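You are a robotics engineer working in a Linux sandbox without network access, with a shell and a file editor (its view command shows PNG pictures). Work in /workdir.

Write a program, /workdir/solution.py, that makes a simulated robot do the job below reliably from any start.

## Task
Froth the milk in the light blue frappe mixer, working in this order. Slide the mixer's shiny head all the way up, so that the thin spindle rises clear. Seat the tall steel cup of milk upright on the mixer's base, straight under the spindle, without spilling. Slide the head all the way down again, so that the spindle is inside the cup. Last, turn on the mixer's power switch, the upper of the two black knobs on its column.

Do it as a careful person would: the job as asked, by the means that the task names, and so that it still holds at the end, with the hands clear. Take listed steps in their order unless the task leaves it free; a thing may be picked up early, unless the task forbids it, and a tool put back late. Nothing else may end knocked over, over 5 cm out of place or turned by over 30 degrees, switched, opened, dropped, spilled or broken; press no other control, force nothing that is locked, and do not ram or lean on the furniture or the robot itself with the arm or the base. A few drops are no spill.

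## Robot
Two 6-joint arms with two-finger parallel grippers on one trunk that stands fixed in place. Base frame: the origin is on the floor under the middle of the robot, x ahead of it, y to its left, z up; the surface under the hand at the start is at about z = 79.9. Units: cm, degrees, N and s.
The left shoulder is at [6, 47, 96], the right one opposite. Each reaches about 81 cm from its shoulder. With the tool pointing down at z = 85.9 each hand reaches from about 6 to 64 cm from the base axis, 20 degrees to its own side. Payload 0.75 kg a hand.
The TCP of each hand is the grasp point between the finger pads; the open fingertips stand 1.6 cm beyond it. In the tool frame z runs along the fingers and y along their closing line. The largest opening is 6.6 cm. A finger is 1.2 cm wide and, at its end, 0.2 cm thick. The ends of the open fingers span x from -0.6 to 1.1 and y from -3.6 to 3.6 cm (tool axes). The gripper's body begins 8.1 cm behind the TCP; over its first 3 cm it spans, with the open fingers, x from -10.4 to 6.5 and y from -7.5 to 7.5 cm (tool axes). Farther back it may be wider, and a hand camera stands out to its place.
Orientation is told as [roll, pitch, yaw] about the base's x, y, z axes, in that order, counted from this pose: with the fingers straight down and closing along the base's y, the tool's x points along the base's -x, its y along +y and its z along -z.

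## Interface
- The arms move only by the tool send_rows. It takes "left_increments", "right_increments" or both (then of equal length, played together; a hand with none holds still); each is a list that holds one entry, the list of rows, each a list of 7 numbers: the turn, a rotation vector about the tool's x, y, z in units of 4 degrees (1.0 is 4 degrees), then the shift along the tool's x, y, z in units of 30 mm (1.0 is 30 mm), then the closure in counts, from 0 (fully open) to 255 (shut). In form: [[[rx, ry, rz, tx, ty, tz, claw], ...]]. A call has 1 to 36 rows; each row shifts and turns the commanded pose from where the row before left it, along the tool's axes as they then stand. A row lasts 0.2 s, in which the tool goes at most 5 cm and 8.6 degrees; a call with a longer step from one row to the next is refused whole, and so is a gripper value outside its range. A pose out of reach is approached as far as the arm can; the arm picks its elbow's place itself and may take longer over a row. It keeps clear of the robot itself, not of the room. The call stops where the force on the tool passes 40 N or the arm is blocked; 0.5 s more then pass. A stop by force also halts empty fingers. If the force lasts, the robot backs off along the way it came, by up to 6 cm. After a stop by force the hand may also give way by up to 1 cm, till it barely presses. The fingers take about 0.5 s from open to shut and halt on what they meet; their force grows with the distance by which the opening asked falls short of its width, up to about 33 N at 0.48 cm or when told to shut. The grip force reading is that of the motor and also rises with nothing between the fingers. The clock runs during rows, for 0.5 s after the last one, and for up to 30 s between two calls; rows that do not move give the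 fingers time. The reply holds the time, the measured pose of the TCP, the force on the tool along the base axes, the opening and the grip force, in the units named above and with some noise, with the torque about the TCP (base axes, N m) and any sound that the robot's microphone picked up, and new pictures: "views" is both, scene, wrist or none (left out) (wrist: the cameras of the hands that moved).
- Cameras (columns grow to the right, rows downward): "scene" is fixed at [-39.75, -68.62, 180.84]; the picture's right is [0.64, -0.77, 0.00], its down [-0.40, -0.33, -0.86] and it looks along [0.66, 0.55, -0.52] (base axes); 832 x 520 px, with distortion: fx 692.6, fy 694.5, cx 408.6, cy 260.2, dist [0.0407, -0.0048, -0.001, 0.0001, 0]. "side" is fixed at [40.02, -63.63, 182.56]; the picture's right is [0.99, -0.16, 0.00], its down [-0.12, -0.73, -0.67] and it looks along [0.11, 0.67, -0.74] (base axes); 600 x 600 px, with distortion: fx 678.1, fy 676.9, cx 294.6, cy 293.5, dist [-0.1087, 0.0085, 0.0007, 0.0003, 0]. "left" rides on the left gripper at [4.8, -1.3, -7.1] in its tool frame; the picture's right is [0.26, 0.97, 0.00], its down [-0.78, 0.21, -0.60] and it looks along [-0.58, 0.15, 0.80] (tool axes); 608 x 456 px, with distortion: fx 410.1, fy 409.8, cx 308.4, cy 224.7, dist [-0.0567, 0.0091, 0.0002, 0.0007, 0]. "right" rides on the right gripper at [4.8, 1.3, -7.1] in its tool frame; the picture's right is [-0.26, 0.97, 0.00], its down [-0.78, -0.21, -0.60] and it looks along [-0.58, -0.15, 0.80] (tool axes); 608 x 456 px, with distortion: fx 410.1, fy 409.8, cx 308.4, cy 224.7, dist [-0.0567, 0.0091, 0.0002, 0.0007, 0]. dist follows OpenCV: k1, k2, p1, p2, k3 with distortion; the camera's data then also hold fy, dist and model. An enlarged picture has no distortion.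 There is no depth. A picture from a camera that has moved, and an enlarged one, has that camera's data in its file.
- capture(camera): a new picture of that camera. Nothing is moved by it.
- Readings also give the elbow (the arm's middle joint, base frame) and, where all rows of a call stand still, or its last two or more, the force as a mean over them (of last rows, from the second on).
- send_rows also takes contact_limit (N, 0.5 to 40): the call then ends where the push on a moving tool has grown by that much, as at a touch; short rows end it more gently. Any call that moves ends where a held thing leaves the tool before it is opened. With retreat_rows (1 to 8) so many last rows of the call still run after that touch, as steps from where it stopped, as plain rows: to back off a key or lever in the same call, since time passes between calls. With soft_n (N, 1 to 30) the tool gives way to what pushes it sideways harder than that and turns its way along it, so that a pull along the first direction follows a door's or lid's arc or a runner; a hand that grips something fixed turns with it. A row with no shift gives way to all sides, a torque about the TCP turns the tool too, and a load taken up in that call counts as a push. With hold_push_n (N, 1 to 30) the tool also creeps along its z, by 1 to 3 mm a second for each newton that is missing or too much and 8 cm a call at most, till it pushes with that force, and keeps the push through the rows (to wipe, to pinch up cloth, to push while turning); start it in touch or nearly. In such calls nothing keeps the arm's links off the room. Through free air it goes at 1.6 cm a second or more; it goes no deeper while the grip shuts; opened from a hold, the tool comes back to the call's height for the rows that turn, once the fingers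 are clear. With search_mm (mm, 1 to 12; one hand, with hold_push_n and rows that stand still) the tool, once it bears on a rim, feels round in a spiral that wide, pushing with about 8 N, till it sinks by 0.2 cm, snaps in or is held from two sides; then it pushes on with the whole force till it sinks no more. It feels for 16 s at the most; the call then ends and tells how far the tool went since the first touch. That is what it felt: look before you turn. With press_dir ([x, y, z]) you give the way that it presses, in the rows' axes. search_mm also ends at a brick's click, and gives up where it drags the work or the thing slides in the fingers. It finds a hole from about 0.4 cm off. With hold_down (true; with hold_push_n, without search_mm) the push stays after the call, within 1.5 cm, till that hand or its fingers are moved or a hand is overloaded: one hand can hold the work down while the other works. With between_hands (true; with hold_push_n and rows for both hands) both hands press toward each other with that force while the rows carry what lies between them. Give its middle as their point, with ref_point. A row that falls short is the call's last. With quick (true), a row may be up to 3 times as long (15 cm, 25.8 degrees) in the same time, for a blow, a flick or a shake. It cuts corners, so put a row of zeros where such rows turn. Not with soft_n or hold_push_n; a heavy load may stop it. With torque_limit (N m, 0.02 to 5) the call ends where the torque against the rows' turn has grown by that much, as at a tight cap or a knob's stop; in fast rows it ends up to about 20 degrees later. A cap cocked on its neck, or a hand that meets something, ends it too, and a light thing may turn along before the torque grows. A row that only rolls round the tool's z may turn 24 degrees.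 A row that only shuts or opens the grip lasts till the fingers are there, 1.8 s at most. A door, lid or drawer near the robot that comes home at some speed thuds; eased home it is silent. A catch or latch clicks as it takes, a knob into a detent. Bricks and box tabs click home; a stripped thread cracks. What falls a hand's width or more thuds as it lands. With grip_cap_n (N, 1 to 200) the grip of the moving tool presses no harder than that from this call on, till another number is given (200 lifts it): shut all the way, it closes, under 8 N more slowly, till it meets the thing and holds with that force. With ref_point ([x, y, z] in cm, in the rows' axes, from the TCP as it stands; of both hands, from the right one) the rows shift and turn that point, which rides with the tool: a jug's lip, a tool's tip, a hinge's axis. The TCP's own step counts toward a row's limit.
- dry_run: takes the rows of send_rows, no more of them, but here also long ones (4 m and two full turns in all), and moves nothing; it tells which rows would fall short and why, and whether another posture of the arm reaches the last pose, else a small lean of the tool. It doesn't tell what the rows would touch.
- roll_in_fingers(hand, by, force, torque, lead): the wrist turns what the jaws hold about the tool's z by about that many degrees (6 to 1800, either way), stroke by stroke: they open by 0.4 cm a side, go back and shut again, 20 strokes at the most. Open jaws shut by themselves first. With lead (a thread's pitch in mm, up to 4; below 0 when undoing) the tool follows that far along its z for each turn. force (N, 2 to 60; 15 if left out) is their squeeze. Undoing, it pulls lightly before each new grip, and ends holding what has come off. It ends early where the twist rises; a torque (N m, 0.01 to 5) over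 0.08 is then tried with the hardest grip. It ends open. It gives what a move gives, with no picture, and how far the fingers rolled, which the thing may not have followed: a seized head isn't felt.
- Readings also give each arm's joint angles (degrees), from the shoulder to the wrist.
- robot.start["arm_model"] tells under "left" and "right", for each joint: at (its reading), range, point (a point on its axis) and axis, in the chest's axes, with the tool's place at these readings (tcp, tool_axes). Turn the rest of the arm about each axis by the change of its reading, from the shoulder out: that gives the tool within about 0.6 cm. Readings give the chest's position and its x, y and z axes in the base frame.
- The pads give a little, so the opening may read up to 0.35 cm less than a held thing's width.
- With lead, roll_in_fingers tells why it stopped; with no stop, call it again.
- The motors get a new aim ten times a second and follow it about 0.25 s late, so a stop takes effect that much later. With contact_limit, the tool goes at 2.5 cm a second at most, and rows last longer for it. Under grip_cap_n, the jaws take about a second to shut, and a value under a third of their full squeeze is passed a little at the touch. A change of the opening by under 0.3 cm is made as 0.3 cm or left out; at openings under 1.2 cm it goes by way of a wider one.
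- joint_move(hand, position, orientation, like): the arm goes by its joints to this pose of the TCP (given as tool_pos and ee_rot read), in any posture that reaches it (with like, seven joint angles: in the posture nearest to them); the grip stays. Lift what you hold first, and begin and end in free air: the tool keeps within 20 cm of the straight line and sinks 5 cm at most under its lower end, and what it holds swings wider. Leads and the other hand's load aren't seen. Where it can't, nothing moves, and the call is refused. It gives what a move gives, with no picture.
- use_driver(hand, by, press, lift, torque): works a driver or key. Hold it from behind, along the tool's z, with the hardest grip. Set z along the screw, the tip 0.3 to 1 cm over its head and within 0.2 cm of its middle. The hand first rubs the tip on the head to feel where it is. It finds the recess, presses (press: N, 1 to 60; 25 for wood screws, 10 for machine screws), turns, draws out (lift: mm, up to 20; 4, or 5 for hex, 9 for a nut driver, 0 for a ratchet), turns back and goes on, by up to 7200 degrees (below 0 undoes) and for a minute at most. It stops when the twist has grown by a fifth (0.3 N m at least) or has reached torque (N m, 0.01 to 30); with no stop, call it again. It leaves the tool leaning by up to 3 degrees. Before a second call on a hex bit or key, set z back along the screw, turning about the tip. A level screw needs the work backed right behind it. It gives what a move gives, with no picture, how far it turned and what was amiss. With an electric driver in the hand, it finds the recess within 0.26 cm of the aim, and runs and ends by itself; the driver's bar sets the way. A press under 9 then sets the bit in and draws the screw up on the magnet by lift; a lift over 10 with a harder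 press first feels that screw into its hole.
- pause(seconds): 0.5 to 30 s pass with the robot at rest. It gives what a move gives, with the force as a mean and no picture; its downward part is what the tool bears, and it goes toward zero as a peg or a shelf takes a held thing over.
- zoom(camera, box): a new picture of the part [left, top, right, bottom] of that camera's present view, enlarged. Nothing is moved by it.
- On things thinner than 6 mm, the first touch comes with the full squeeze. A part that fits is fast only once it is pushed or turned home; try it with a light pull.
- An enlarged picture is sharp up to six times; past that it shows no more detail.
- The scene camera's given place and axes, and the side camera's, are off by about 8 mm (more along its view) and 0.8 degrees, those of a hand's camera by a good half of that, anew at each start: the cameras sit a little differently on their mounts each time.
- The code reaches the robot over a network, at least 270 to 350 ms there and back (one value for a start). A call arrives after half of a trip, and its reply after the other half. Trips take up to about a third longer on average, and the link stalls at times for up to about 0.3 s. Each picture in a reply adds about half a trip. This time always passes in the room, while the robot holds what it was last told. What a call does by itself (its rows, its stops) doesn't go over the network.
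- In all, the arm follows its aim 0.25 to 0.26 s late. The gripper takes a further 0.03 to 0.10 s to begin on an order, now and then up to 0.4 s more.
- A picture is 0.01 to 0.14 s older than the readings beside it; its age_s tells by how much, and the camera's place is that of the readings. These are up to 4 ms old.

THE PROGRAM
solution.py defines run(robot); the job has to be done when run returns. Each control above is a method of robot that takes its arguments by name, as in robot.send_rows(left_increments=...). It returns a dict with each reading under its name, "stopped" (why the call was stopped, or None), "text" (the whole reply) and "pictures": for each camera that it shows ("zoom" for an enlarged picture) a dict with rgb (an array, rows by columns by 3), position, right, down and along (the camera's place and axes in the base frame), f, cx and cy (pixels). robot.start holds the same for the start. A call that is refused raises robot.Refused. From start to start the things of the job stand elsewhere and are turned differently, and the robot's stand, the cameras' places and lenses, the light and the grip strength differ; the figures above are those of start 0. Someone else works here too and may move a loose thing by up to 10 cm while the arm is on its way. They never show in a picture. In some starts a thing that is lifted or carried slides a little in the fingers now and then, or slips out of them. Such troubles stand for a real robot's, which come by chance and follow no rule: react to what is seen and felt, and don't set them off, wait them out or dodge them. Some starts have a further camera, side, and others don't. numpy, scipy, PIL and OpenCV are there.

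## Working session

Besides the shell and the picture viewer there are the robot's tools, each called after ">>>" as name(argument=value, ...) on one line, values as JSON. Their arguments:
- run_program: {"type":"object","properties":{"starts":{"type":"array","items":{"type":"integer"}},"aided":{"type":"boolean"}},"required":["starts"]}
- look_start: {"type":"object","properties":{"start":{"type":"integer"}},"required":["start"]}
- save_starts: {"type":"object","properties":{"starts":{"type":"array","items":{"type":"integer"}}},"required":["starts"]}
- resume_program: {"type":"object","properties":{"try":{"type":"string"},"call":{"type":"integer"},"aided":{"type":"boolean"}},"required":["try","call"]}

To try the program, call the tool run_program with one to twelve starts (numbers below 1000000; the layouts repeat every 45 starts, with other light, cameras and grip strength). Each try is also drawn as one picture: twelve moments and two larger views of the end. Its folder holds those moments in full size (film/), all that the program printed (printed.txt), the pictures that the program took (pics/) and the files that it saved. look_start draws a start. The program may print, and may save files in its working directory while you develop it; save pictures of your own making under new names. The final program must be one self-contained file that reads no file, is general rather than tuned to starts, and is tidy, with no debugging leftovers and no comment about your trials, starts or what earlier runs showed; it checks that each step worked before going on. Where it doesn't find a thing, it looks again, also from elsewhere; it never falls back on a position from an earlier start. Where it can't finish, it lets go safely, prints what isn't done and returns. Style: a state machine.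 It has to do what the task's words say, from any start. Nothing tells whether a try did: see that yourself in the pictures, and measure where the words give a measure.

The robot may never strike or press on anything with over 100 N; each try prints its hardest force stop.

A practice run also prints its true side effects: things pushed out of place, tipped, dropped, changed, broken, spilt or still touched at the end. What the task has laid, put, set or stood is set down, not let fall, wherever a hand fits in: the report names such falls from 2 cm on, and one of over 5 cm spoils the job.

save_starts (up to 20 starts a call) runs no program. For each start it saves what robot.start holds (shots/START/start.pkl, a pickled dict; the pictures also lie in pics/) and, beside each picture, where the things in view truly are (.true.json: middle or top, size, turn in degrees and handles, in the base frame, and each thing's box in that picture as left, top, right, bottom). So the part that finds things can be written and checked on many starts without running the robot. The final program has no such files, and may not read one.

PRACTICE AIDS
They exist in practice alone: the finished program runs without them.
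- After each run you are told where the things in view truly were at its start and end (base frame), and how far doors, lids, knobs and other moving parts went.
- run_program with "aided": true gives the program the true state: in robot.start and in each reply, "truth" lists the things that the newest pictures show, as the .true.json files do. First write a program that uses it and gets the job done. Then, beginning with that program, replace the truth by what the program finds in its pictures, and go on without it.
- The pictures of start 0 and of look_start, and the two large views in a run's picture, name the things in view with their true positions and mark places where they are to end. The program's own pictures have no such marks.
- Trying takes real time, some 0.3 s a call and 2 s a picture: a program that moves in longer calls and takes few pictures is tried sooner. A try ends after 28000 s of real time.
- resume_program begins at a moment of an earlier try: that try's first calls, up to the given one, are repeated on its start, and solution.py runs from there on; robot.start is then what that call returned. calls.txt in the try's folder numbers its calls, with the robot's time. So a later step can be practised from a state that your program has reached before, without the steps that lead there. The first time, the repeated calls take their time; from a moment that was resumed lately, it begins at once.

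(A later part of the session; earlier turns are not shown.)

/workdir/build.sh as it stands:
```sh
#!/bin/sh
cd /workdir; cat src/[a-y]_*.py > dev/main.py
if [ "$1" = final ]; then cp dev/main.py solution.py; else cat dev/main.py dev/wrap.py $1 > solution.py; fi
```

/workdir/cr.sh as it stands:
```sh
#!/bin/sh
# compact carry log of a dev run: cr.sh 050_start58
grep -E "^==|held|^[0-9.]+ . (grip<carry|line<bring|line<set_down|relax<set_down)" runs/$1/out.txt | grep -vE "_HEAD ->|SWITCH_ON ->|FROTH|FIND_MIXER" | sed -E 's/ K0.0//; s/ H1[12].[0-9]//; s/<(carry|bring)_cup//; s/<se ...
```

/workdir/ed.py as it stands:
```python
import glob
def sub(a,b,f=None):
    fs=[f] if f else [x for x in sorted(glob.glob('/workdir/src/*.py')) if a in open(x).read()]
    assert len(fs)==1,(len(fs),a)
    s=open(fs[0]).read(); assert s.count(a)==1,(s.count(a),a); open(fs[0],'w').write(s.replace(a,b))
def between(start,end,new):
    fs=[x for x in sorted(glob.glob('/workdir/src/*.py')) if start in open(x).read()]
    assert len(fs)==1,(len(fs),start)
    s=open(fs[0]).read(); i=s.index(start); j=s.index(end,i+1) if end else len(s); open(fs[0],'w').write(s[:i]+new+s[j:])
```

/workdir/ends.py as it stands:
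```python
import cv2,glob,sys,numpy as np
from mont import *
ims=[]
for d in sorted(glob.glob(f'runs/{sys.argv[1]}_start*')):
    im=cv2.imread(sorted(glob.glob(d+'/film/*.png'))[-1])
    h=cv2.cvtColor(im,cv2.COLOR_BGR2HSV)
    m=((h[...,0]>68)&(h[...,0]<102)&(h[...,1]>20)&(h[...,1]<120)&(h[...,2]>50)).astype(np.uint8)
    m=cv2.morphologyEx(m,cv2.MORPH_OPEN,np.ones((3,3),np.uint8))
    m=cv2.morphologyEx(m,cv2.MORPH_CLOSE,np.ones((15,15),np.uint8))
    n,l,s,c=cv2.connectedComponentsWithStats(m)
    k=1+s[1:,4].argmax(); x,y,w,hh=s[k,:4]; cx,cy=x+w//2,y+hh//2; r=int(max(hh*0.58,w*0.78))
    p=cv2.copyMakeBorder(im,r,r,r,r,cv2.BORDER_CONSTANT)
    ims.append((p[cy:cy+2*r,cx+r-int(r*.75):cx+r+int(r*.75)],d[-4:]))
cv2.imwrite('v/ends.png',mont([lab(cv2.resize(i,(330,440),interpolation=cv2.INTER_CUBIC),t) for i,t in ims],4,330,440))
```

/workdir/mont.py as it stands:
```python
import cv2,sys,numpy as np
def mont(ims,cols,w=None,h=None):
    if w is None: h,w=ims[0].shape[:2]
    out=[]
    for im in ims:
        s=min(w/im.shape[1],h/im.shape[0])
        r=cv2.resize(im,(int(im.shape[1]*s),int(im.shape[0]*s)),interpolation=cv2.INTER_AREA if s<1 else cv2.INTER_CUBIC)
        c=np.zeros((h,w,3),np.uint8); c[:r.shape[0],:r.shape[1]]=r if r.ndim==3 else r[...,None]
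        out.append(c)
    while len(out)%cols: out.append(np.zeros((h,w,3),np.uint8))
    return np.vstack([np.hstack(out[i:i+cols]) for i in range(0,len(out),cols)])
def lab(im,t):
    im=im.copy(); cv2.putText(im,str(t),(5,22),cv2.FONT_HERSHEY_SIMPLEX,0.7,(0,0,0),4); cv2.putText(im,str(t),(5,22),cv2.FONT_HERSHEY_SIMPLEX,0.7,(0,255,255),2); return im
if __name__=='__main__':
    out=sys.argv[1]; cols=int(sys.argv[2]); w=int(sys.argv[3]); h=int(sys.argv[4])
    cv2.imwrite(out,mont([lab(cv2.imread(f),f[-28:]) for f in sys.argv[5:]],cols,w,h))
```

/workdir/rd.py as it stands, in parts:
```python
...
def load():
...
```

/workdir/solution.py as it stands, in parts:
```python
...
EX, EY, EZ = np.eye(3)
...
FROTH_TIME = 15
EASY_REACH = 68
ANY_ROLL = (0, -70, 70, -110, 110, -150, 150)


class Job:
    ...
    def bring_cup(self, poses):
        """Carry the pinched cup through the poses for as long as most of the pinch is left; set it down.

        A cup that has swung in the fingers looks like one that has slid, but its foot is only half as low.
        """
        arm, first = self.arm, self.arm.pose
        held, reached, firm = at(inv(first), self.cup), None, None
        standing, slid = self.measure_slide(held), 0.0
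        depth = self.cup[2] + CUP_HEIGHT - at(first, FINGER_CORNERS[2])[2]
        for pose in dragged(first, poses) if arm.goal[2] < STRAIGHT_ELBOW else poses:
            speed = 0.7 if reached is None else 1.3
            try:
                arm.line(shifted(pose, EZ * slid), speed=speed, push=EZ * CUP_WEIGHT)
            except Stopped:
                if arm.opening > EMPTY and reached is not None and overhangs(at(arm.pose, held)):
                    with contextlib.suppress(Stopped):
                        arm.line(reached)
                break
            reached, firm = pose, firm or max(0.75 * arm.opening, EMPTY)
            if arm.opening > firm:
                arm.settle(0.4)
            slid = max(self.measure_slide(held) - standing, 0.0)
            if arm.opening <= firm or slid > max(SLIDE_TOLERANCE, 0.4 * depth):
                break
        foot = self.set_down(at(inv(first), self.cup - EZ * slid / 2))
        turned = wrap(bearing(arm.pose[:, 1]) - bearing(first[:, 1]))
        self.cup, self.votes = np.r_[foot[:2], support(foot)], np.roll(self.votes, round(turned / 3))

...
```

```bash
cd /workdir && for s in 4505 4521; do echo "#### $s"; ./cr.sh 066_start$s | grep -vE "^==|w 2\.[78]|relax" | sed -E 's/stopped in row ([0-9]+)[^:]*: (.{18})[^|]*/STOP\1 \2/'; done; grep -h stopped runs/066_start4521/out.txt | cut -c1-130; python3 ends.py 066
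```

```text
#### 4505
l grip [7.4 16.1 9.1] e0.2 w 0.51 | 0.66 -0.15
l line [-1.2 15. 9.2] e0.1 w 0.51 | 0.60 -0.15
l line [-9.5 13.5 10.5] e0. w 0.0 STOP9 the held thing lef
l grip [-1.3 20. 7.1] e0.  w 0.66 | 0.60 0.50
l line [-1.5 20. 8.1] e-0.3 w 0.51 | 0.66 0.50
l line [-13.7 17.3 9.1] e0.6 w 0.81 | 0.73 2.30
l line_d [-16.9 19. 9.5] e-0.1 w 0.3
l grip [-14.6 17.7 7.2] e0.1 w 0.72 | 0.54 0.40
l line [-14.7 17.9 8.4] e-0.1 w 0.69 | 0.60 0.05
l line [-18.9 3.8 8.5] e-0.1 w 0.69 | 0.65 0.15
r grip [-23.8 4. 7.4] e0.1 w 0.75 | 0.59 0.10
r line [-23.8 3.9 8.6] e-0.2 w 0.48 | 0.66 0.55
r line [-18.7 0.9 9.4] e0.1 w 0.48 | 0.68 0.60
r line [-18.7 0.8 11.5] e-0.2 w 0.48 | 0.68 0.60
r line [-6.4 -1.7 11.4] e0.4 w 0.48 | 0.68 0.65
#### 4521
l grip [2.1 16.9 7.7] e0.3 w 0.7 | 0.68 0.20
l line [-6.4 17. 8.1] e0.5 w 0.61 | 0.67 0.60
l line [-14.7 17.7 8.2] e-1.2 w 0.61 | 0.73 1.10
l grip [-10.6 16.4 7.3] e0.2 w 0.68 | 0.70 0.10
l line [-10.7 16.6 8.7] e0.  w 0.43 | 0.77 1.05
l line [-13.9 17.3 9.7] e0.1 w 0.43 | 0.78 1.10
l line [-18.8 3.8 9.7] e0.1 w 0.43 | 0.75 1.20
r grip [-18. -1.5 7.5] e0.2 w 0.65 | 0.70 0.40
r line [-18.2 -1.6 8.5] e-0.2 w 0.5 | 0.74 0.60
r line [-14.3 -4.1 9.1] e0.1 w 0.5 | 0.75 0.60
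r line [-14.1 -4.1 11. ] e-0.3 w 0.49 | 0.76 0.65
r line [-1.9 -6.9 11.1] e0.3 w 0.49 | 0.76 0.60
323.7 r line<switch_on [7. -9.9 23.2] e [0. 0. 0.] F [-1 0 2] w 2.59 q [31 43 45 -23 30 30] stopped in row 10 (right hand): the fo
325.2 r line<switch_on [7. -9.8 23.1] e [0. 0. 0.] F [17 12 7] w 2.57 q [31 44 45 -22 30 29] stopped in row 4 (right hand): the fo
```

View /workdir/v/ends.png

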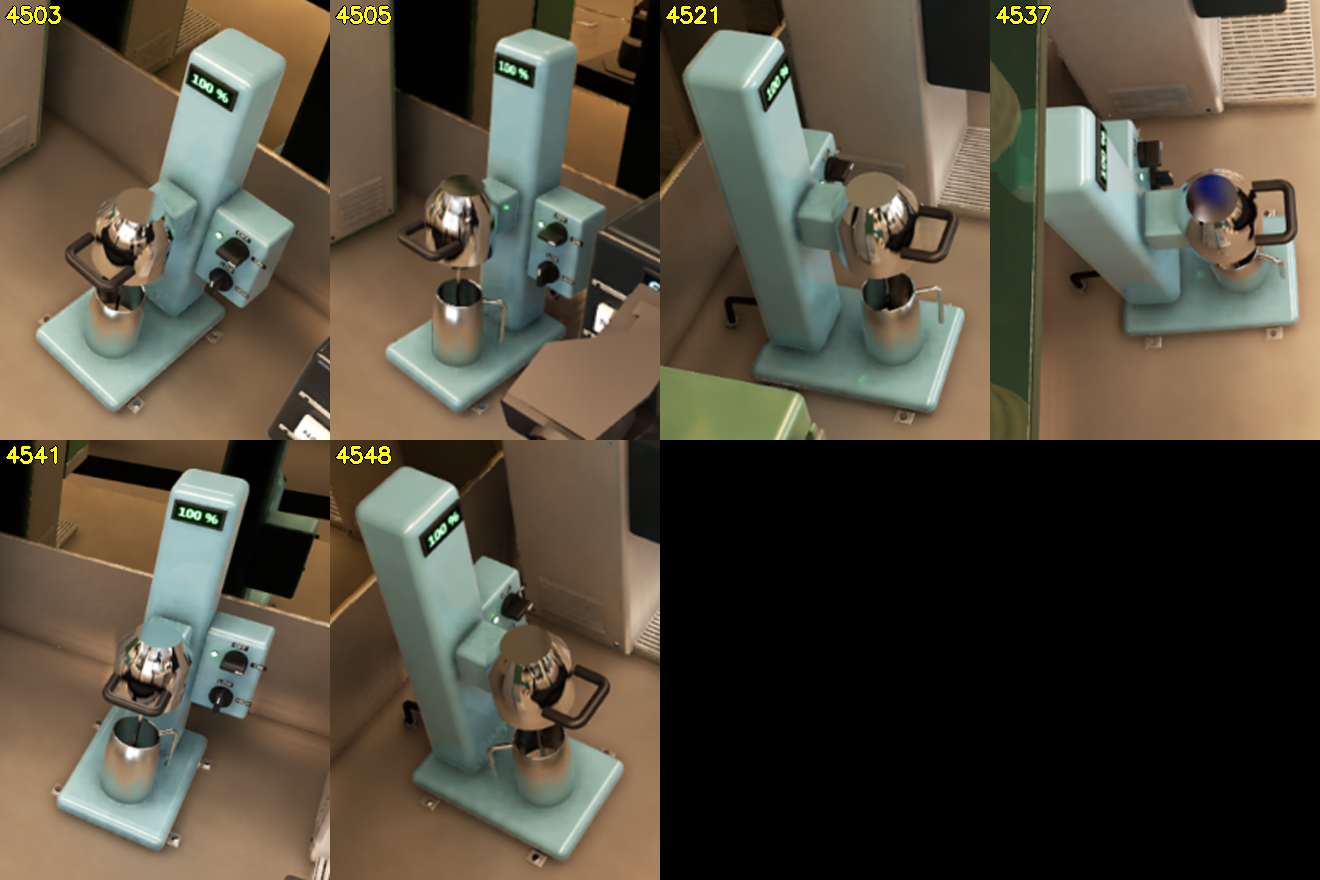

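```bash
cd /workdir && python3 - <<'E'
import pickle,numpy as np,cv2
ims=[]
for run,ks in (('066_start4505',(1,2,4,5)),('066_start4521',(1,2))):
    R=[e for e in pickle.load(open('runs/%s/log.pkl'%run,'rb')) if e['tag']=='rim']
    for k in ks:
        e=R[k]; im=np.ascontiguousarray(np.clip(e['view']['rgb'].astype(np.float32),0,255).astype(np.uint8)[::-1,::-1])
        cv2.putText(im,'%s #%d d%.2f'%(run[-4:],k,e['res'][1]),(5,25),0,0.8,(255,255,0),2); ims.append(cv2.resize(im,(426,320)))
cv2.imwrite('v/rd2.png',np.vstack([np.hstack(ims[k:k+3]) for k in (0,3)])[...,::-1])
E
grep -n -A9 "held 0.73 2.30" runs/066_start4505/out.txt | cut -c1-130; grep -A16 "held 0.73 2.30" runs/066_start4505/out.txt | grep cups
```

```text
118:held 0.73 2.30
119-178.6 l line<lower_cup [-13.8 17.1 9.1] e [0.2 -0.2 2. ] F [3 0 29] w 0.33 q [-38 18 102 8 19 -3]
120-181.8 l line<set_down [-16.9 19. 9.5] e [-0.6 0.3 -0.1] F [10 -10 6] w 0.3 q [-37 11 115 6 8 -2]
121-184.1 l line<lower_cup [-16.5 18.9 9.4] e [-0.3 0.2 1.6] F [-2 -1 27] w 0.33 q [-37 11 116 9 5 -5]
122-185.9 l relax<set_down [-16.4 19.1 9.4] e [0.1 0.2 -0. ] F [-6 6 -2] w 0.33 q [-37 11 116 7 5 -3]
123-188.0 l grip<carry_cup [-16.4 19. 9.6] e [0.2 0.1 0.2] F [-1 -2 2] w 2.82 q [-37 11 115 5 4 -1]
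124-191.6 l line<carry_cup [-23.3 23.8 15. ] e [0.2 0.1 -0. ] F [10 -7 -4] w 2.82 q [-37 -9 129 3 11 1]
125-== CARRY_CUP -> CARRY_CUP
126-194.6 l travel<look_at [-27.9 19.5 19.1] e [0.2 0.1 -0.1] F [-10 10 -5] w 2.82 q [-45 7 87 0 80 -5]
127-194.6 l learn_lag<travel [-27.9 19.5 19.1] e [0.2 0.1 -0.1] F [-10 10 -5] w 2.82 q [-45 7 87 0 80 -5]
cups 0.68 [-17.39 15.5 -3. ]
```

View /workdir/v/rd2.png

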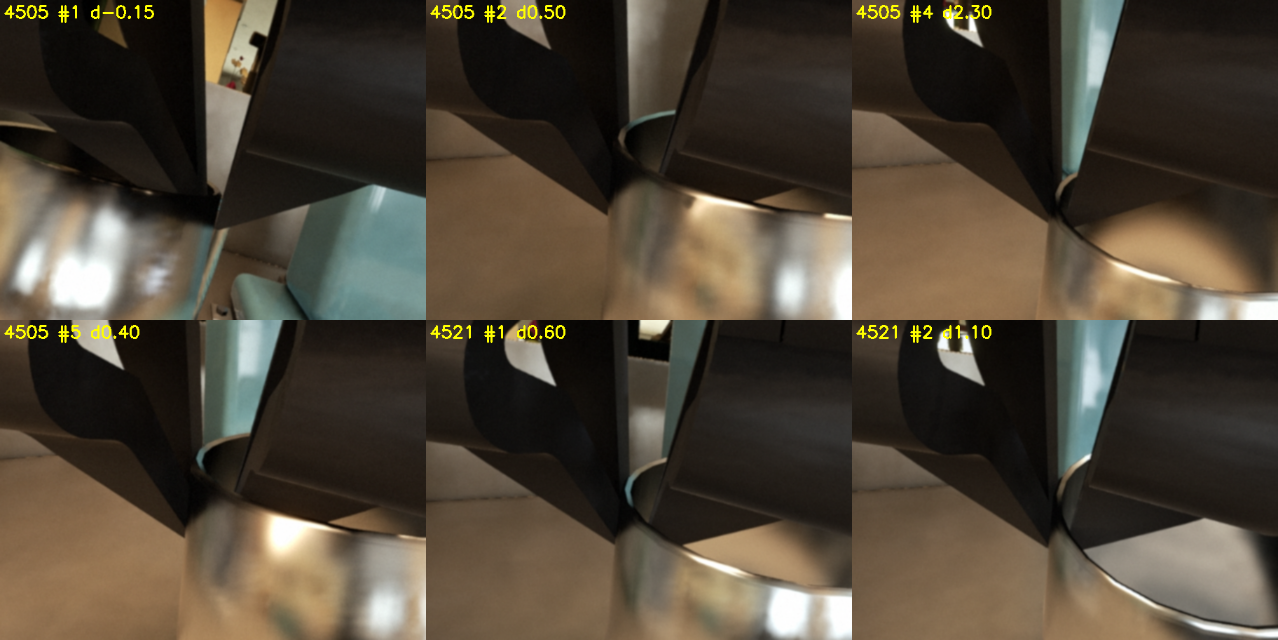

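```bash
cd /workdir && python3 - <<'E'
from ed import *
sub("self.cup - EZ * slid / 2))","self.cup - EZ * max(slid - SWING_DROP, 0)))")
sub("A cup that has swung in the fingers looks like one that has slid, but its foot is only half as low.","A cup that has swung in the fingers looks lower than its foot is, by about SWING_DROP.")
sub("EASY_REACH = 68\n","EASY_REACH = 68\nSWING_DROP = 0.5\n")
E
./build.sh final; awk 'length>110' solution.py; python3 -m pyflakes solution.py 2>&1 | head; grep -nE "open\(|pickle|truth|note\(" solution.py; grep -n "print(" solution.py | cut -c1-120; python3 sim.py "list(range(45))" | tail -2; sed -n 1,40p solution.py; cp solution.py dev/final_v6.py; rm -rf dev/src_v6; cp -r src dev/src_v6
```

```text
python3.13: No module named pyflakes
1153:            print("Done: the cup is seated, the head is down and the power is on.")
1156:            print(f"Could not {state.value}: {trouble}. Not done: {', '.join(s.value for s in left)}.")
M[61. -1.] y2 24 cup [-16.  11.] h207 l54 q2 53 1s ['look_at<measure_knob 0.5 at 1/17 ob3 [ -1. -13.  27.]'] 
45 of 45
"""Froth the milk in the frappe mixer: head up, cup under the spindle, head down, power on.

All places are told in the mixer's frame: the origin lies on its base under the spindle, x points
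from the spindle to the column, y to the left and z up. Units are cm, degrees and N.
"""
import contextlib
import enum
import itertools
import math

import cv2
import numpy as np
from numpy.linalg import inv, norm
from scipy.optimize import least_squares
from scipy.spatial.transform import Rotation

# ---------------------------------------------------------------------------- geometry

EX, EY, EZ = np.eye(3)
TOOL_DOWN = np.diag([-1.0, 1.0, -1.0])


def unit(v):
    return v / np.maximum(norm(v, axis=-1, keepdims=True), 1e-9)


def turn(axis, degrees):
    return Rotation.from_rotvec(np.radians(degrees) * np.asarray(axis, float)).as_matrix()


def frame(rotation=np.eye(3), position=(0, 0, 0)):
    pose = np.eye(4)
    pose[:3, :3], pose[:3, 3] = rotation, position
    return pose


def at(pose, points):
    return np.asarray(points, float) @ pose[:3, :3].T + pose[:3, 3]
```

>>> run_program(starts=[2071,2072,2073,2074,2075,2076,2077,2078,2079,2080,2081,2106])

```text
start 2071: the program ran to its end; ended at 355 s after 152 calls; force stops 2, the hardest at 40 N; side effects: none; picture: runs/067_start2071/film.png
truly, at the start (base frame, cm): mixer head middle [62.9, 4.1, 106.7], slid to 12.0 (shut 0.0, open 12.0); tall mixer cup middle [43.4, 26.8, 85.6], turned 53.0 degrees; mixer cup stand top [61.9, 4.1, 82.9], turned -87.0 degrees; power switch of the frappe mixer middle [71.2, -5.0, 105.4], turned to 0.0 degrees (shut 0.0, open 90.0); juicer cover middle [47.7, 59.2, 117.3], turned to 0.0 degrees (shut 0.0, open 95.0); power switch of the orange juicer middle [47.6, 45.4, 131.9], turned to 90.0 degrees (shut 0.0, open 90.0); sparkling water key middle [53.5, -39.4, 114.4], slid to -0.0 (shut 0.0, open 0.4); juicer start key middle [47.8, 56.4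, 131.9], slid to -0.0 (shut 0.0, open 0.4); right squeezing drum middle [58.0, 52.9, 118.9], turned to -0.0 degrees (shut 0.0, open 360.0); still water key middle [53.1, -29.4, 114.4], slid to -0.0 (shut 0.0, open 0.4); power switch of the cream whipper middle [56.4, -69.8, 99.9], turned to 90.0 degrees (shut 0.0, open 90.0); peel drawer middle [53.5, 69.7, 88.3], slid to 0.0 (shut 0.0, open 11.0)
truly, at the end (base frame, cm): mixer head middle [62.9, 4.1, 106.7], slid to 12.0 (shut 0.0, open 12.0); tall mixer cup middle [60.8, 2.8, 88.6], turned 44.0 degrees; mixer cup stand top [61.9, 4.1, 82.9], turned -87.0 degrees; power switch of the frappe mixer middle [71.2, -5.0, 105.4], turned to 90.0 degrees (shut 0.0, open 90.0); juicer cover middle [47.7, 59.2, 117.3], turned to 0.0 degrees (shut 0.0, open 95.0); power switch of the orange juicer middle [47.6, 45.4, 131.9], turned to 90.0 degrees (shut 0.0, open 90.0); sparkling water key middle [53.5, -39.4, 114.4], slid to -0.0 (shut 0.0, open 0.4); juicer start key middle [47.8, 56.4, 131.9], slid to -0.0 (shut 0.0, open 0.4); right squeezing drum middle [58.0, 52.9, 118.9], turned to -0.0 degrees (shut 0.0, open 360.0); still water key middle [53.1, -29.4, 114.4], slid to -0.0 (shut 0.0, open 0.4); power switch of the cream whipper middle [56.4, -69.8, 99.9], turned to 90.0 degrees (shut 0.0, open 90.0); peel drawer middle [53.5, 69.7, 88.3], slid to 0.0 (shut 0.0, open 11.0)
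truly, parts that move: mixer head slides from 0 (shut) to 120 (open) mm: 120 at the start, -0 to 120 on the way, 120 at the end; power switch of the frappe mixer turns from 0 (shut) to 90 (open) degrees: 0 at the start, 0 to 90 on the way, 90 at the end; juicer cover turns from 0 (shut) to 95 (open) degrees: 0 at the start, 0 to 0 on the way, 0 at the end; power switch of the orange juicer turns from 0 (shut) to 90 (open) degrees: 90 at the start, 90 to 90 on the way, 90 at the end; sparkling water key slides from 0 (shut) to 4 (open) mm: -0 at the start, -0 to -0 on the way, -0 at the end; juicer start key slides from 0 (shut) to 4 (open) mm: -0 at the start, -0 to -0 on the way, -0 at the end; right squeezing drum turns from 0 (shut) to 360 (open) degrees: -0 at the start, -0 to -0 on the way, -0 at the end; still water key slides from 0 (shut) to 4 (open) mm: -0 at the start, -0 to -0 on the way, -0 at the end
Done: the cup is seated, the head is down and the power is on.

start 2072: the program ran to its end; ended at 260 s after 113 calls; force stops 0; side effects: none; picture: runs/067_start2072/film.png
truly, at the start (base frame, cm): mixer head middle [69.8, -23.0, 107.3], slid to 12.0 (shut 0.0, open 12.0); tall mixer cup middle [54.4, 1.4, 86.2], turned -142.0 degrees; mixer cup stand top [68.9, -23.1, 83.4], turned -85.0 degrees; power switch of the frappe mixer middle [78.6, -31.7, 105.9], turned to 0.0 degrees (shut 0.0, open 90.0); juicer cover middle [52.3, 31.3, 117.9], turned to 0.0 degrees (shut 0.0, open 95.0); white-lidded ginseng canister middle [31.0, 59.8, 88.6], turned -85.0 degrees; left squeezing drum middle [61.5, 39.5, 119.4], turned to -0.0 degrees (shut 0.0, open 360.0); juicer start key middle [52.5, 28.6, 132.4], slid to -0.0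 (shut 0.0, open 0.4); mixer rinse key middle [49.4, 73.0, 103.6], slid to -0.0 (shut 0.0, open 0.4); peel drawer middle [57.7, 42.1, 88.9], slid to 0.0 (shut 0.0, open 11.0); right squeezing drum middle [62.8, 25.6, 119.4], turned to -0.0 degrees (shut 0.0, open 360.0); powder door middle [49.9, 81.5, 123.6], turned to 0.0 degrees (shut 0.0, open 95.0); power switch of the orange juicer middle [52.8, 17.6, 132.4], turned to 90.0 degrees (shut 0.0, open 90.0)
truly, at the end (base frame, cm): mixer head middle [69.8, -23.0, 107.3], slid to 12.0 (shut 0.0, open 12.0); tall mixer cup middle [70.4, -23.4, 89.2], turned 175.0 degrees; mixer cup stand top [68.9, -23.1, 83.4], turned -85.0 degrees; power switch of the frappe mixer middle [78.6, -31.7, 105.9], turned to 90.0 degrees (shut 0.0, open 90.0); juicer cover middle [52.3, 31.3, 117.9], turned to 0.0 degrees (shut 0.0, open 95.0); white-lidded ginseng canister middle [31.0, 59.8, 88.6], turned -85.0 degrees; left squeezing drum middle [61.5, 39.5, 119.4], turned to -0.0 degrees (shut 0.0, open 360.0); juicer start key middle [52.5, 28.6, 132.4], slid to -0.0 (shut 0.0, open 0.4); mixer rinse key middle [49.4, 73.0, 103.6], slid to -0.0 (shut 0.0, open 0.4); peel drawer middle [57.7, 42.1, 88.9], slid to 0.0 (shut 0.0, open 11.0); right squeezing drum middle [62.8, 25.6, 119.4], turned to -0.0 degrees (shut 0.0, open 360.0); powder door middle [49.9, 81.5, 123.6], turned to 0.0 degrees (shut 0.0, open 95.0); power switch of the orange juicer middle [52.8, 17.6, 132.4], turned to 90.0 degrees (shut 0.0, open 90.0)
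truly, parts that move: mixer head slides from 0 (shut) to 120 (open) mm: 120 at the start, -0 to 120 on the way, 120 at the end; power switch of the frappe mixer turns from 0 (shut) to 90 (open) degrees: 0 at the start, 0 to 90 on the way, 90 at the end; juicer cover turns from 0 (shut) to 95 (open) degrees: 0 at the start, 0 to 0 on the way, 0 at the end; left squeezing drum turns from 0 (shut) to 360 (open) degrees: -0 at the start, -0 to -0 on the way, -0 at the end; juicer start key slides from 0 (shut) to 4 (open) mm: -0 at the start, -0 to -0 on the way, -0 at the end; mixer rinse key slides from 0 (shut) to 4 (open) mm: -0 at the start, -0 to -0 on the way, -0 at the end; peel drawer slides from 0 (shut) to 110 (open) mm: 0 at the start, 0 to 0 on the way, 0 at the end; right squeezing drum turns from 0 (shut) to 360 (open) degrees: -0 at the start, -0 to -0 on the way, -0 at the end
Done: the cup is seated, the head is down and the power is on.

start 2073: the program ran to its end; ended at 305 s after 136 calls; force stops 1, the hardest at 40 N; side effects: none; picture: runs/067_start2073/film.png
truly, at the start (base frame, cm): mixer head middle [61.8, -4.3, 107.9], slid to 12.0 (shut 0.0, open 12.0); tall mixer cup middle [64.6, 11.9, 86.7], turned -58.0 degrees; mixer cup stand top [60.8, -4.4, 84.0], turned -88.0 degrees; power switch of the frappe mixer middle [70.0, -13.6, 106.5], turned to 0.0 degrees (shut 0.0, open 90.0); juicer cover middle [47.6, 51.0, 118.5], turned to 0.0 degrees (shut 0.0, open 95.0); sparkling water key middle [51.7, -47.7, 115.5], slid to -0.0 (shut 0.0, open 0.4); still water key middle [51.3, -37.7, 115.5], slid to -0.0 (shut 0.0, open 0.4); juicer start key middle [47.7, 48.3, 133.0], slid to -0.0 (shut 0.0, open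 0.4); power switch of the orange juicer middle [47.3, 37.2, 133.0], turned to 90.0 degrees (shut 0.0, open 90.0); right squeezing drum middle [57.8, 44.6, 120.0], turned to -0.0 degrees (shut 0.0, open 360.0); left squeezing drum middle [57.3, 58.6, 120.0], turned to -0.0 degrees (shut 0.0, open 360.0); peel drawer middle [53.6, 61.4, 89.5], slid to 0.0 (shut 0.0, open 11.0); power switch of the cream whipper middle [54.0, -78.1, 101.0], turned to 90.0 degrees (shut 0.0, open 90.0); white-lidded ginseng canister middle [28.1, 80.7, 89.2], turned -88.0 degrees
truly, at the end (base frame, cm): mixer head middle [61.8, -4.3, 107.9], slid to 12.0 (shut 0.0, open 12.0); tall mixer cup middle [62.0, -3.1, 89.7], turned -140.0 degrees; mixer cup stand top [60.8, -4.4, 84.0], turned -88.0 degrees; power switch of the frappe mixer middle [70.0, -13.6, 106.5], turned to 89.6 degrees (shut 0.0, open 90.0); juicer cover middle [47.6, 51.0, 118.5], turned to 0.0 degrees (shut 0.0, open 95.0); sparkling water key middle [51.7, -47.7, 115.5], slid to -0.0 (shut 0.0, open 0.4); still water key middle [51.3, -37.7, 115.5], slid to -0.0 (shut 0.0, open 0.4); juicer start key middle [47.7, 48.3, 133.0], slid to -0.0 (shut 0.0, open 0.4); power switch of the orange juicer middle [47.3, 37.2, 133.0], turned to 90.0 degrees (shut 0.0, open 90.0); right squeezing drum middle [57.8, 44.6, 120.0], turned to -0.0 degrees (shut 0.0, open 360.0); left squeezing drum middle [57.3, 58.6, 120.0], turned to -0.0 degrees (shut 0.0, open 360.0); peel drawer middle [53.6, 61.4, 89.5], slid to 0.0 (shut 0.0, open 11.0); power switch of the cream whipper middle [54.0, -78.1, 101.0], turned to 90.0 degrees (shut 0.0, open 90.0); white-lidded ginseng canister middle [28.1, 80.7, 89.2], turned -88.0 degrees
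truly, parts that move: mixer head slides from 0 (shut) to 120 (open) mm: 120 at the start, -0 to 120 on the way, 120 at the end; power switch of the frappe mixer turns from 0 (shut) to 90 (open) degrees: 0 at the start, 0 to 90 on the way, 89.6 at the end; juicer cover turns from 0 (shut) to 95 (open) degrees: 0 at the start, 0 to 0 on the way, 0 at the end; sparkling water key slides from 0 (shut) to 4 (open) mm: -0 at the start, -0 to -0 on the way, -0 at the end; still water key slides from 0 (shut) to 4 (open) mm: -0 at the start, -0 to -0 on the way, -0 at the end; juicer start key slides from 0 (shut) to 4 (open) mm: -0 at the start, -0 to -0 on the way, -0 at the end; power switch of the orange juicer turns from 0 (shut) to 90 (open) degrees: 90 at the start, 90 to 90 on the way, 90 at the end; right squeezing drum turns from 0 (shut) to 360 (open) degrees: -0 at the start, -0 to -0 on the way, -0 at the end
Done: the cup is seated, the head is down and the power is on.

start 2074: the program ran to its end; ended at 315 s after 139 calls; force stops 0; side effects: none; picture: runs/067_start2074/film.png
truly, at the start (base frame, cm): mixer head middle [65.7, -5.0, 107.1], slid to 12.0 (shut 0.0, open 12.0); tall mixer cup middle [54.6, 23.6, 85.9], turned -164.0 degrees; mixer cup stand top [64.7, -4.9, 83.2], turned -95.0 degrees; power switch of the frappe mixer middle [72.6, -15.2, 105.7], turned to 0.0 degrees (shut 0.0, open 90.0); sparkling water key middle [50.2, -46.7, 114.7], slid to -0.0 (shut 0.0, open 0.4); still water key middle [51.2, -36.7, 114.7], slid to -0.0 (shut 0.0, open 0.4); juicer cover middle [58.4, 51.7, 117.6], turned to 0.0 degrees (shut 0.0, open 95.0); power switch of the orange juicer middle [56.4, 38.1, 132.2], turned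 to 90.0 degrees (shut 0.0, open 90.0); juicer start key middle [58.2, 49.0, 132.2], slid to -0.0 (shut 0.0, open 0.4); soda gas valve middle [64.0, -59.0, 114.2], turned to 0.0 degrees (shut 0.0, open 180.0); left squeezing drum middle [69.0, 58.0, 119.2], turned to -0.0 degrees (shut 0.0, open 360.0)
truly, at the end (base frame, cm): mixer head middle [65.7, -5.0, 107.1], slid to 12.0 (shut 0.0, open 12.0); tall mixer cup middle [66.1, -4.8, 88.9], turned -178.0 degrees; mixer cup stand top [64.7, -4.9, 83.2], turned -95.0 degrees; power switch of the frappe mixer middle [72.6, -15.2, 105.7], turned to 90.0 degrees (shut 0.0, open 90.0); sparkling water key middle [50.2, -46.7, 114.7], slid to -0.0 (shut 0.0, open 0.4); still water key middle [51.2, -36.7, 114.7], slid to -0.0 (shut 0.0, open 0.4); juicer cover middle [58.4, 51.7, 117.6], turned to 0.0 degrees (shut 0.0, open 95.0); power switch of the orange juicer middle [56.4, 38.1, 132.2], turned to 90.0 degrees (shut 0.0, open 90.0); juicer start key middle [58.2, 49.0, 132.2], slid to -0.0 (shut 0.0, open 0.4); soda gas valve middle [64.0, -59.0, 114.2], turned to 0.0 degrees (shut 0.0, open 180.0); left squeezing drum middle [69.0, 58.0, 119.2], turned to -0.0 degrees (shut 0.0, open 360.0)
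truly, parts that move: mixer head slides from 0 (shut) to 120 (open) mm: 120 at the start, -0 to 120 on the way, 120 at the end; power switch of the frappe mixer turns from 0 (shut) to 90 (open) degrees: 0 at the start, 0 to 90 on the way, 90 at the end; sparkling water key slides from 0 (shut) to 4 (open) mm: -0 at the start, -0 to -0 on the way, -0 at the end; still water key slides from 0 (shut) to 4 (open) mm: -0 at the start, -0 to -0 on the way, -0 at the end; juicer cover turns from 0 (shut) to 95 (open) degrees: 0 at the start, 0 to 0 on the way, 0 at the end; power switch of the orange juicer turns from 0 (shut) to 90 (open) degrees: 90 at the start, 90 to 90 on the way, 90 at the end; juicer start key slides from 0 (shut) to 4 (open) mm: -0 at the start, -0 to -0 on the way, -0 at the end; soda gas valve turns from 0 (shut) to 180 (open) degrees: 0 at the start, 0 to 0 on the way, 0 at the end
Done: the cup is seated, the head is down and the power is on.

start 2075: the program ran to its end; ended at 323 s after 142 calls; force stops 0; side effects: none; picture: runs/067_start2075/film.png
truly, at the start (base frame, cm): mixer head middle [63.1, -3.0, 106.9], slid to 12.0 (shut 0.0, open 12.0); tall mixer cup middle [72.3, 14.6, 85.8], turned 142.0 degrees; mixer cup stand top [62.1, -2.9, 83.0], turned -93.0 degrees; power switch of the frappe mixer middle [70.4, -12.9, 105.5], turned to 0.0 degrees (shut 0.0, open 90.0); sparkling water key middle [49.3, -45.3, 114.5], slid to -0.0 (shut 0.0, open 0.4); still water key middle [49.8, -35.3, 114.5], slid to -0.0 (shut 0.0, open 0.4); juicer cover middle [53.7, 53.4, 117.5], turned to 0.0 degrees (shut 0.0, open 95.0); power switch of the orange juicer middle [52.2, 39.7, 132.0], turned to 90.0 degrees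 (shut 0.0, open 90.0); juicer start key middle [53.5, 50.6, 132.0], slid to -0.0 (shut 0.0, open 0.4); right squeezing drum middle [63.3, 46.1, 119.0], turned to -0.0 degrees (shut 0.0, open 360.0); soda gas valve middle [63.5, -57.1, 114.0], turned to 0.0 degrees (shut 0.0, open 180.0); left squeezing drum middle [64.0, 60.1, 119.0], turned to -0.0 degrees (shut 0.0, open 360.0); power switch of the cream whipper middle [48.9, -75.8, 100.0], turned to 90.0 degrees (shut 0.0, open 90.0); peel drawer middle [60.6, 63.3, 88.5], slid to 0.0 (shut 0.0, open 11.0)
truly, at the end (base frame, cm): mixer head middle [63.1, -3.0, 106.9], slid to 12.0 (shut 0.0, open 12.0); tall mixer cup middle [63.3, -4.2, 88.8], turned 139.0 degrees; mixer cup stand top [62.1, -2.9, 83.0], turned -93.0 degrees; power switch of the frappe mixer middle [70.4, -12.9, 105.5], turned to 89.7 degrees (shut 0.0, open 90.0); sparkling water key middle [49.3, -45.3, 114.5], slid to -0.0 (shut 0.0, open 0.4); still water key middle [49.8, -35.3, 114.5], slid to -0.0 (shut 0.0, open 0.4); juicer cover middle [53.7, 53.4, 117.5], turned to 0.0 degrees (shut 0.0, open 95.0); power switch of the orange juicer middle [52.2, 39.7, 132.0], turned to 90.0 degrees (shut 0.0, open 90.0); juicer start key middle [53.5, 50.6, 132.0], slid to -0.0 (shut 0.0, open 0.4); right squeezing drum middle [63.3, 46.1, 119.0], turned to -0.0 degrees (shut 0.0, open 360.0); soda gas valve middle [63.5, -57.1, 114.0], turned to 0.0 degrees (shut 0.0, open 180.0); left squeezing drum middle [64.0, 60.1, 119.0], turned to -0.0 degrees (shut 0.0, open 360.0); power switch of the cream whipper middle [48.9, -75.8, 100.0], turned to 90.0 degrees (shut 0.0, open 90.0); peel drawer middle [60.6, 63.3, 88.5], slid to 0.0 (shut 0.0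, open 11.0)
truly, parts that move: mixer head slides from 0 (shut) to 120 (open) mm: 120 at the start, -0 to 120 on the way, 120 at the end; power switch of the frappe mixer turns from 0 (shut) to 90 (open) degrees: 0 at the start, 0 to 90 on the way, 89.7 at the end; sparkling water key slides from 0 (shut) to 4 (open) mm: -0 at the start, -0 to -0 on the way, -0 at the end; still water key slides from 0 (shut) to 4 (open) mm: -0 at the start, -0 to -0 on the way, -0 at the end; juicer cover turns from 0 (shut) to 95 (open) degrees: 0 at the start, 0 to 0 on the way, 0 at the end; power switch of the orange juicer turns from 0 (shut) to 90 (open) degrees: 90 at the start, 90 to 90 on the way, 90 at the end; juicer start key slides from 0 (shut) to 4 (open) mm: -0 at the start, -0 to -0 on the way, -0 at the end; right squeezing drum turns from 0 (shut) to 360 (open) degrees: -0 at the start, -0 to -0 on the way, -0 at the end
Done: the cup is seated, the head is down and the power is on.

start 2076: the program ran to its end; ended at 308 s after 139 calls; force stops 0; side effects: none; picture: runs/067_start2076/film.png
truly, at the start (base frame, cm): mixer head middle [62.2, 0.1, 106.6], slid to 12.0 (shut 0.0, open 12.0); tall mixer cup middle [48.0, 18.0, 85.5], turned -95.0 degrees; mixer cup stand top [61.2, 0.1, 82.7], turned -87.0 degrees; power switch of the frappe mixer middle [70.5, -9.0, 105.2], turned to 0.0 degrees (shut 0.0, open 90.0); juicer cover middle [47.3, 55.2, 117.2], turned to 0.0 degrees (shut 0.0, open 95.0); sparkling water key middle [52.6, -43.4, 114.2], slid to -0.0 (shut 0.0, open 0.4); power switch of the orange juicer middle [47.2, 41.5, 131.7], turned to 90.0 degrees (shut 0.0, open 90.0); juicer start key middle [47.4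, 52.5, 131.7], slid to -0.0 (shut 0.0, open 0.4); still water key middle [52.2, -33.4, 114.2], slid to -0.0 (shut 0.0, open 0.4); right squeezing drum middle [57.6, 48.9, 118.7], turned to -0.0 degrees (shut 0.0, open 360.0); left squeezing drum middle [57.0, 62.9, 118.7], turned to -0.0 degrees (shut 0.0, open 360.0); power switch of the cream whipper middle [55.3, -73.8, 99.7], turned to 90.0 degrees (shut 0.0, open 90.0); peel drawer middle [53.2, 65.8, 88.2], slid to 0.0 (shut 0.0, open 11.0)
truly, at the end (base frame, cm): mixer head middle [62.2, 0.1, 106.6], slid to 12.0 (shut 0.0, open 12.0); tall mixer cup middle [62.1, 1.4, 88.5], turned -118.0 degrees; mixer cup stand top [61.2, 0.1, 82.7], turned -87.0 degrees; power switch of the frappe mixer middle [70.5, -9.0, 105.2], turned to 90.0 degrees (shut 0.0, open 90.0); juicer cover middle [47.3, 55.2, 117.2], turned to 0.0 degrees (shut 0.0, open 95.0); sparkling water key middle [52.6, -43.4, 114.2], slid to -0.0 (shut 0.0, open 0.4); power switch of the orange juicer middle [47.2, 41.5, 131.7], turned to 90.0 degrees (shut 0.0, open 90.0); juicer start key middle [47.4, 52.5, 131.7], slid to -0.0 (shut 0.0, open 0.4); still water key middle [52.2, -33.4, 114.2], slid to -0.0 (shut 0.0, open 0.4); right squeezing drum middle [57.6, 48.9, 118.7], turned to -0.0 degrees (shut 0.0, open 360.0); left squeezing drum middle [57.0, 62.9, 118.7], turned to -0.0 degrees (shut 0.0, open 360.0); power switch of the cream whipper middle [55.3, -73.8, 99.7], turned to 90.0 degrees (shut 0.0, open 90.0); peel drawer middle [53.2, 65.8, 88.2], slid to 0.0 (shut 0.0, open 11.0)
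truly, parts that move: mixer head slides from 0 (shut) to 120 (open) mm: 120 at the start, -0 to 120 on the way, 120 at the end; power switch of the frappe mixer turns from 0 (shut) to 90 (open) degrees: 0 at the start, 0 to 90 on the way, 90 at the end; juicer cover turns from 0 (shut) to 95 (open) degrees: 0 at the start, 0 to 0 on the way, 0 at the end; sparkling water key slides from 0 (shut) to 4 (open) mm: -0 at the start, -0 to -0 on the way, -0 at the end; power switch of the orange juicer turns from 0 (shut) to 90 (open) degrees: 90 at the start, 90 to 90 on the way, 90 at the end; juicer start key slides from 0 (shut) to 4 (open) mm: -0 at the start, -0 to -0 on the way, -0 at the end; still water key slides from 0 (shut) to 4 (open) mm: -0 at the start, -0 to -0 on the way, -0 at the end; right squeezing drum turns from 0 (shut) to 360 (open) degrees: -0 at the start, -0 to -0 on the way, -0 at the end
Done: the cup is seated, the head is down and the power is on.

start 2077: the program ran to its end; ended at 309 s after 143 calls; force stops 0; side effects: none; picture: runs/067_start2077/film.png
truly, at the start (base frame, cm): mixer head middle [65.8, -13.2, 106.8], slid to 12.0 (shut 0.0, open 12.0); tall mixer cup middle [57.8, 13.2, 85.6], turned 166.0 degrees; mixer cup stand top [64.8, -13.2, 82.9], turned -94.0 degrees; power switch of the frappe mixer middle [73.0, -23.2, 105.4], turned to 0.0 degrees (shut 0.0, open 90.0); still water key middle [52.1, -45.4, 114.4], slid to -0.0 (shut 0.0, open 0.4); sparkling water key middle [51.5, -55.4, 114.4], slid to -0.0 (shut 0.0, open 0.4); juicer cover middle [57.0, 43.2, 117.3], turned to 0.0 degrees (shut 0.0, open 95.0); juicer start key middle [56.8, 40.5, 131.9], slid to -0.0 (shut 0.0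, open 0.4); power switch of the orange juicer middle [55.4, 29.6, 131.9], turned to 90.0 degrees (shut 0.0, open 90.0); left squeezing drum middle [67.5, 49.8, 118.9], turned to -0.0 degrees (shut 0.0, open 360.0); right squeezing drum middle [66.5, 35.8, 118.9], turned to -0.0 degrees (shut 0.0, open 360.0); white-lidded ginseng canister middle [40.6, 74.6, 88.1], turned -94.0 degrees; peel drawer middle [64.1, 53.0, 88.4], slid to 0.0 (shut 0.0, open 11.0)
truly, at the end (base frame, cm): mixer head middle [65.8, -13.2, 106.8], slid to 12.0 (shut 0.0, open 12.0); tall mixer cup middle [66.1, -14.4, 88.6], turned 137.0 degrees; mixer cup stand top [64.8, -13.2, 82.9], turned -94.0 degrees; power switch of the frappe mixer middle [73.0, -23.2, 105.4], turned to 90.0 degrees (shut 0.0, open 90.0); still water key middle [52.1, -45.4, 114.4], slid to -0.0 (shut 0.0, open 0.4); sparkling water key middle [51.5, -55.4, 114.4], slid to -0.0 (shut 0.0, open 0.4); juicer cover middle [57.0, 43.2, 117.3], turned to 0.0 degrees (shut 0.0, open 95.0); juicer start key middle [56.8, 40.5, 131.9], slid to -0.0 (shut 0.0, open 0.4); power switch of the orange juicer middle [55.4, 29.6, 131.9], turned to 90.0 degrees (shut 0.0, open 90.0); left squeezing drum middle [67.5, 49.8, 118.9], turned to -0.0 degrees (shut 0.0, open 360.0); right squeezing drum middle [66.5, 35.8, 118.9], turned to -0.0 degrees (shut 0.0, open 360.0); white-lidded ginseng canister middle [40.6, 74.6, 88.1], turned -94.0 degrees; peel drawer middle [64.1, 53.0, 88.4], slid to 0.0 (shut 0.0, open 11.0)
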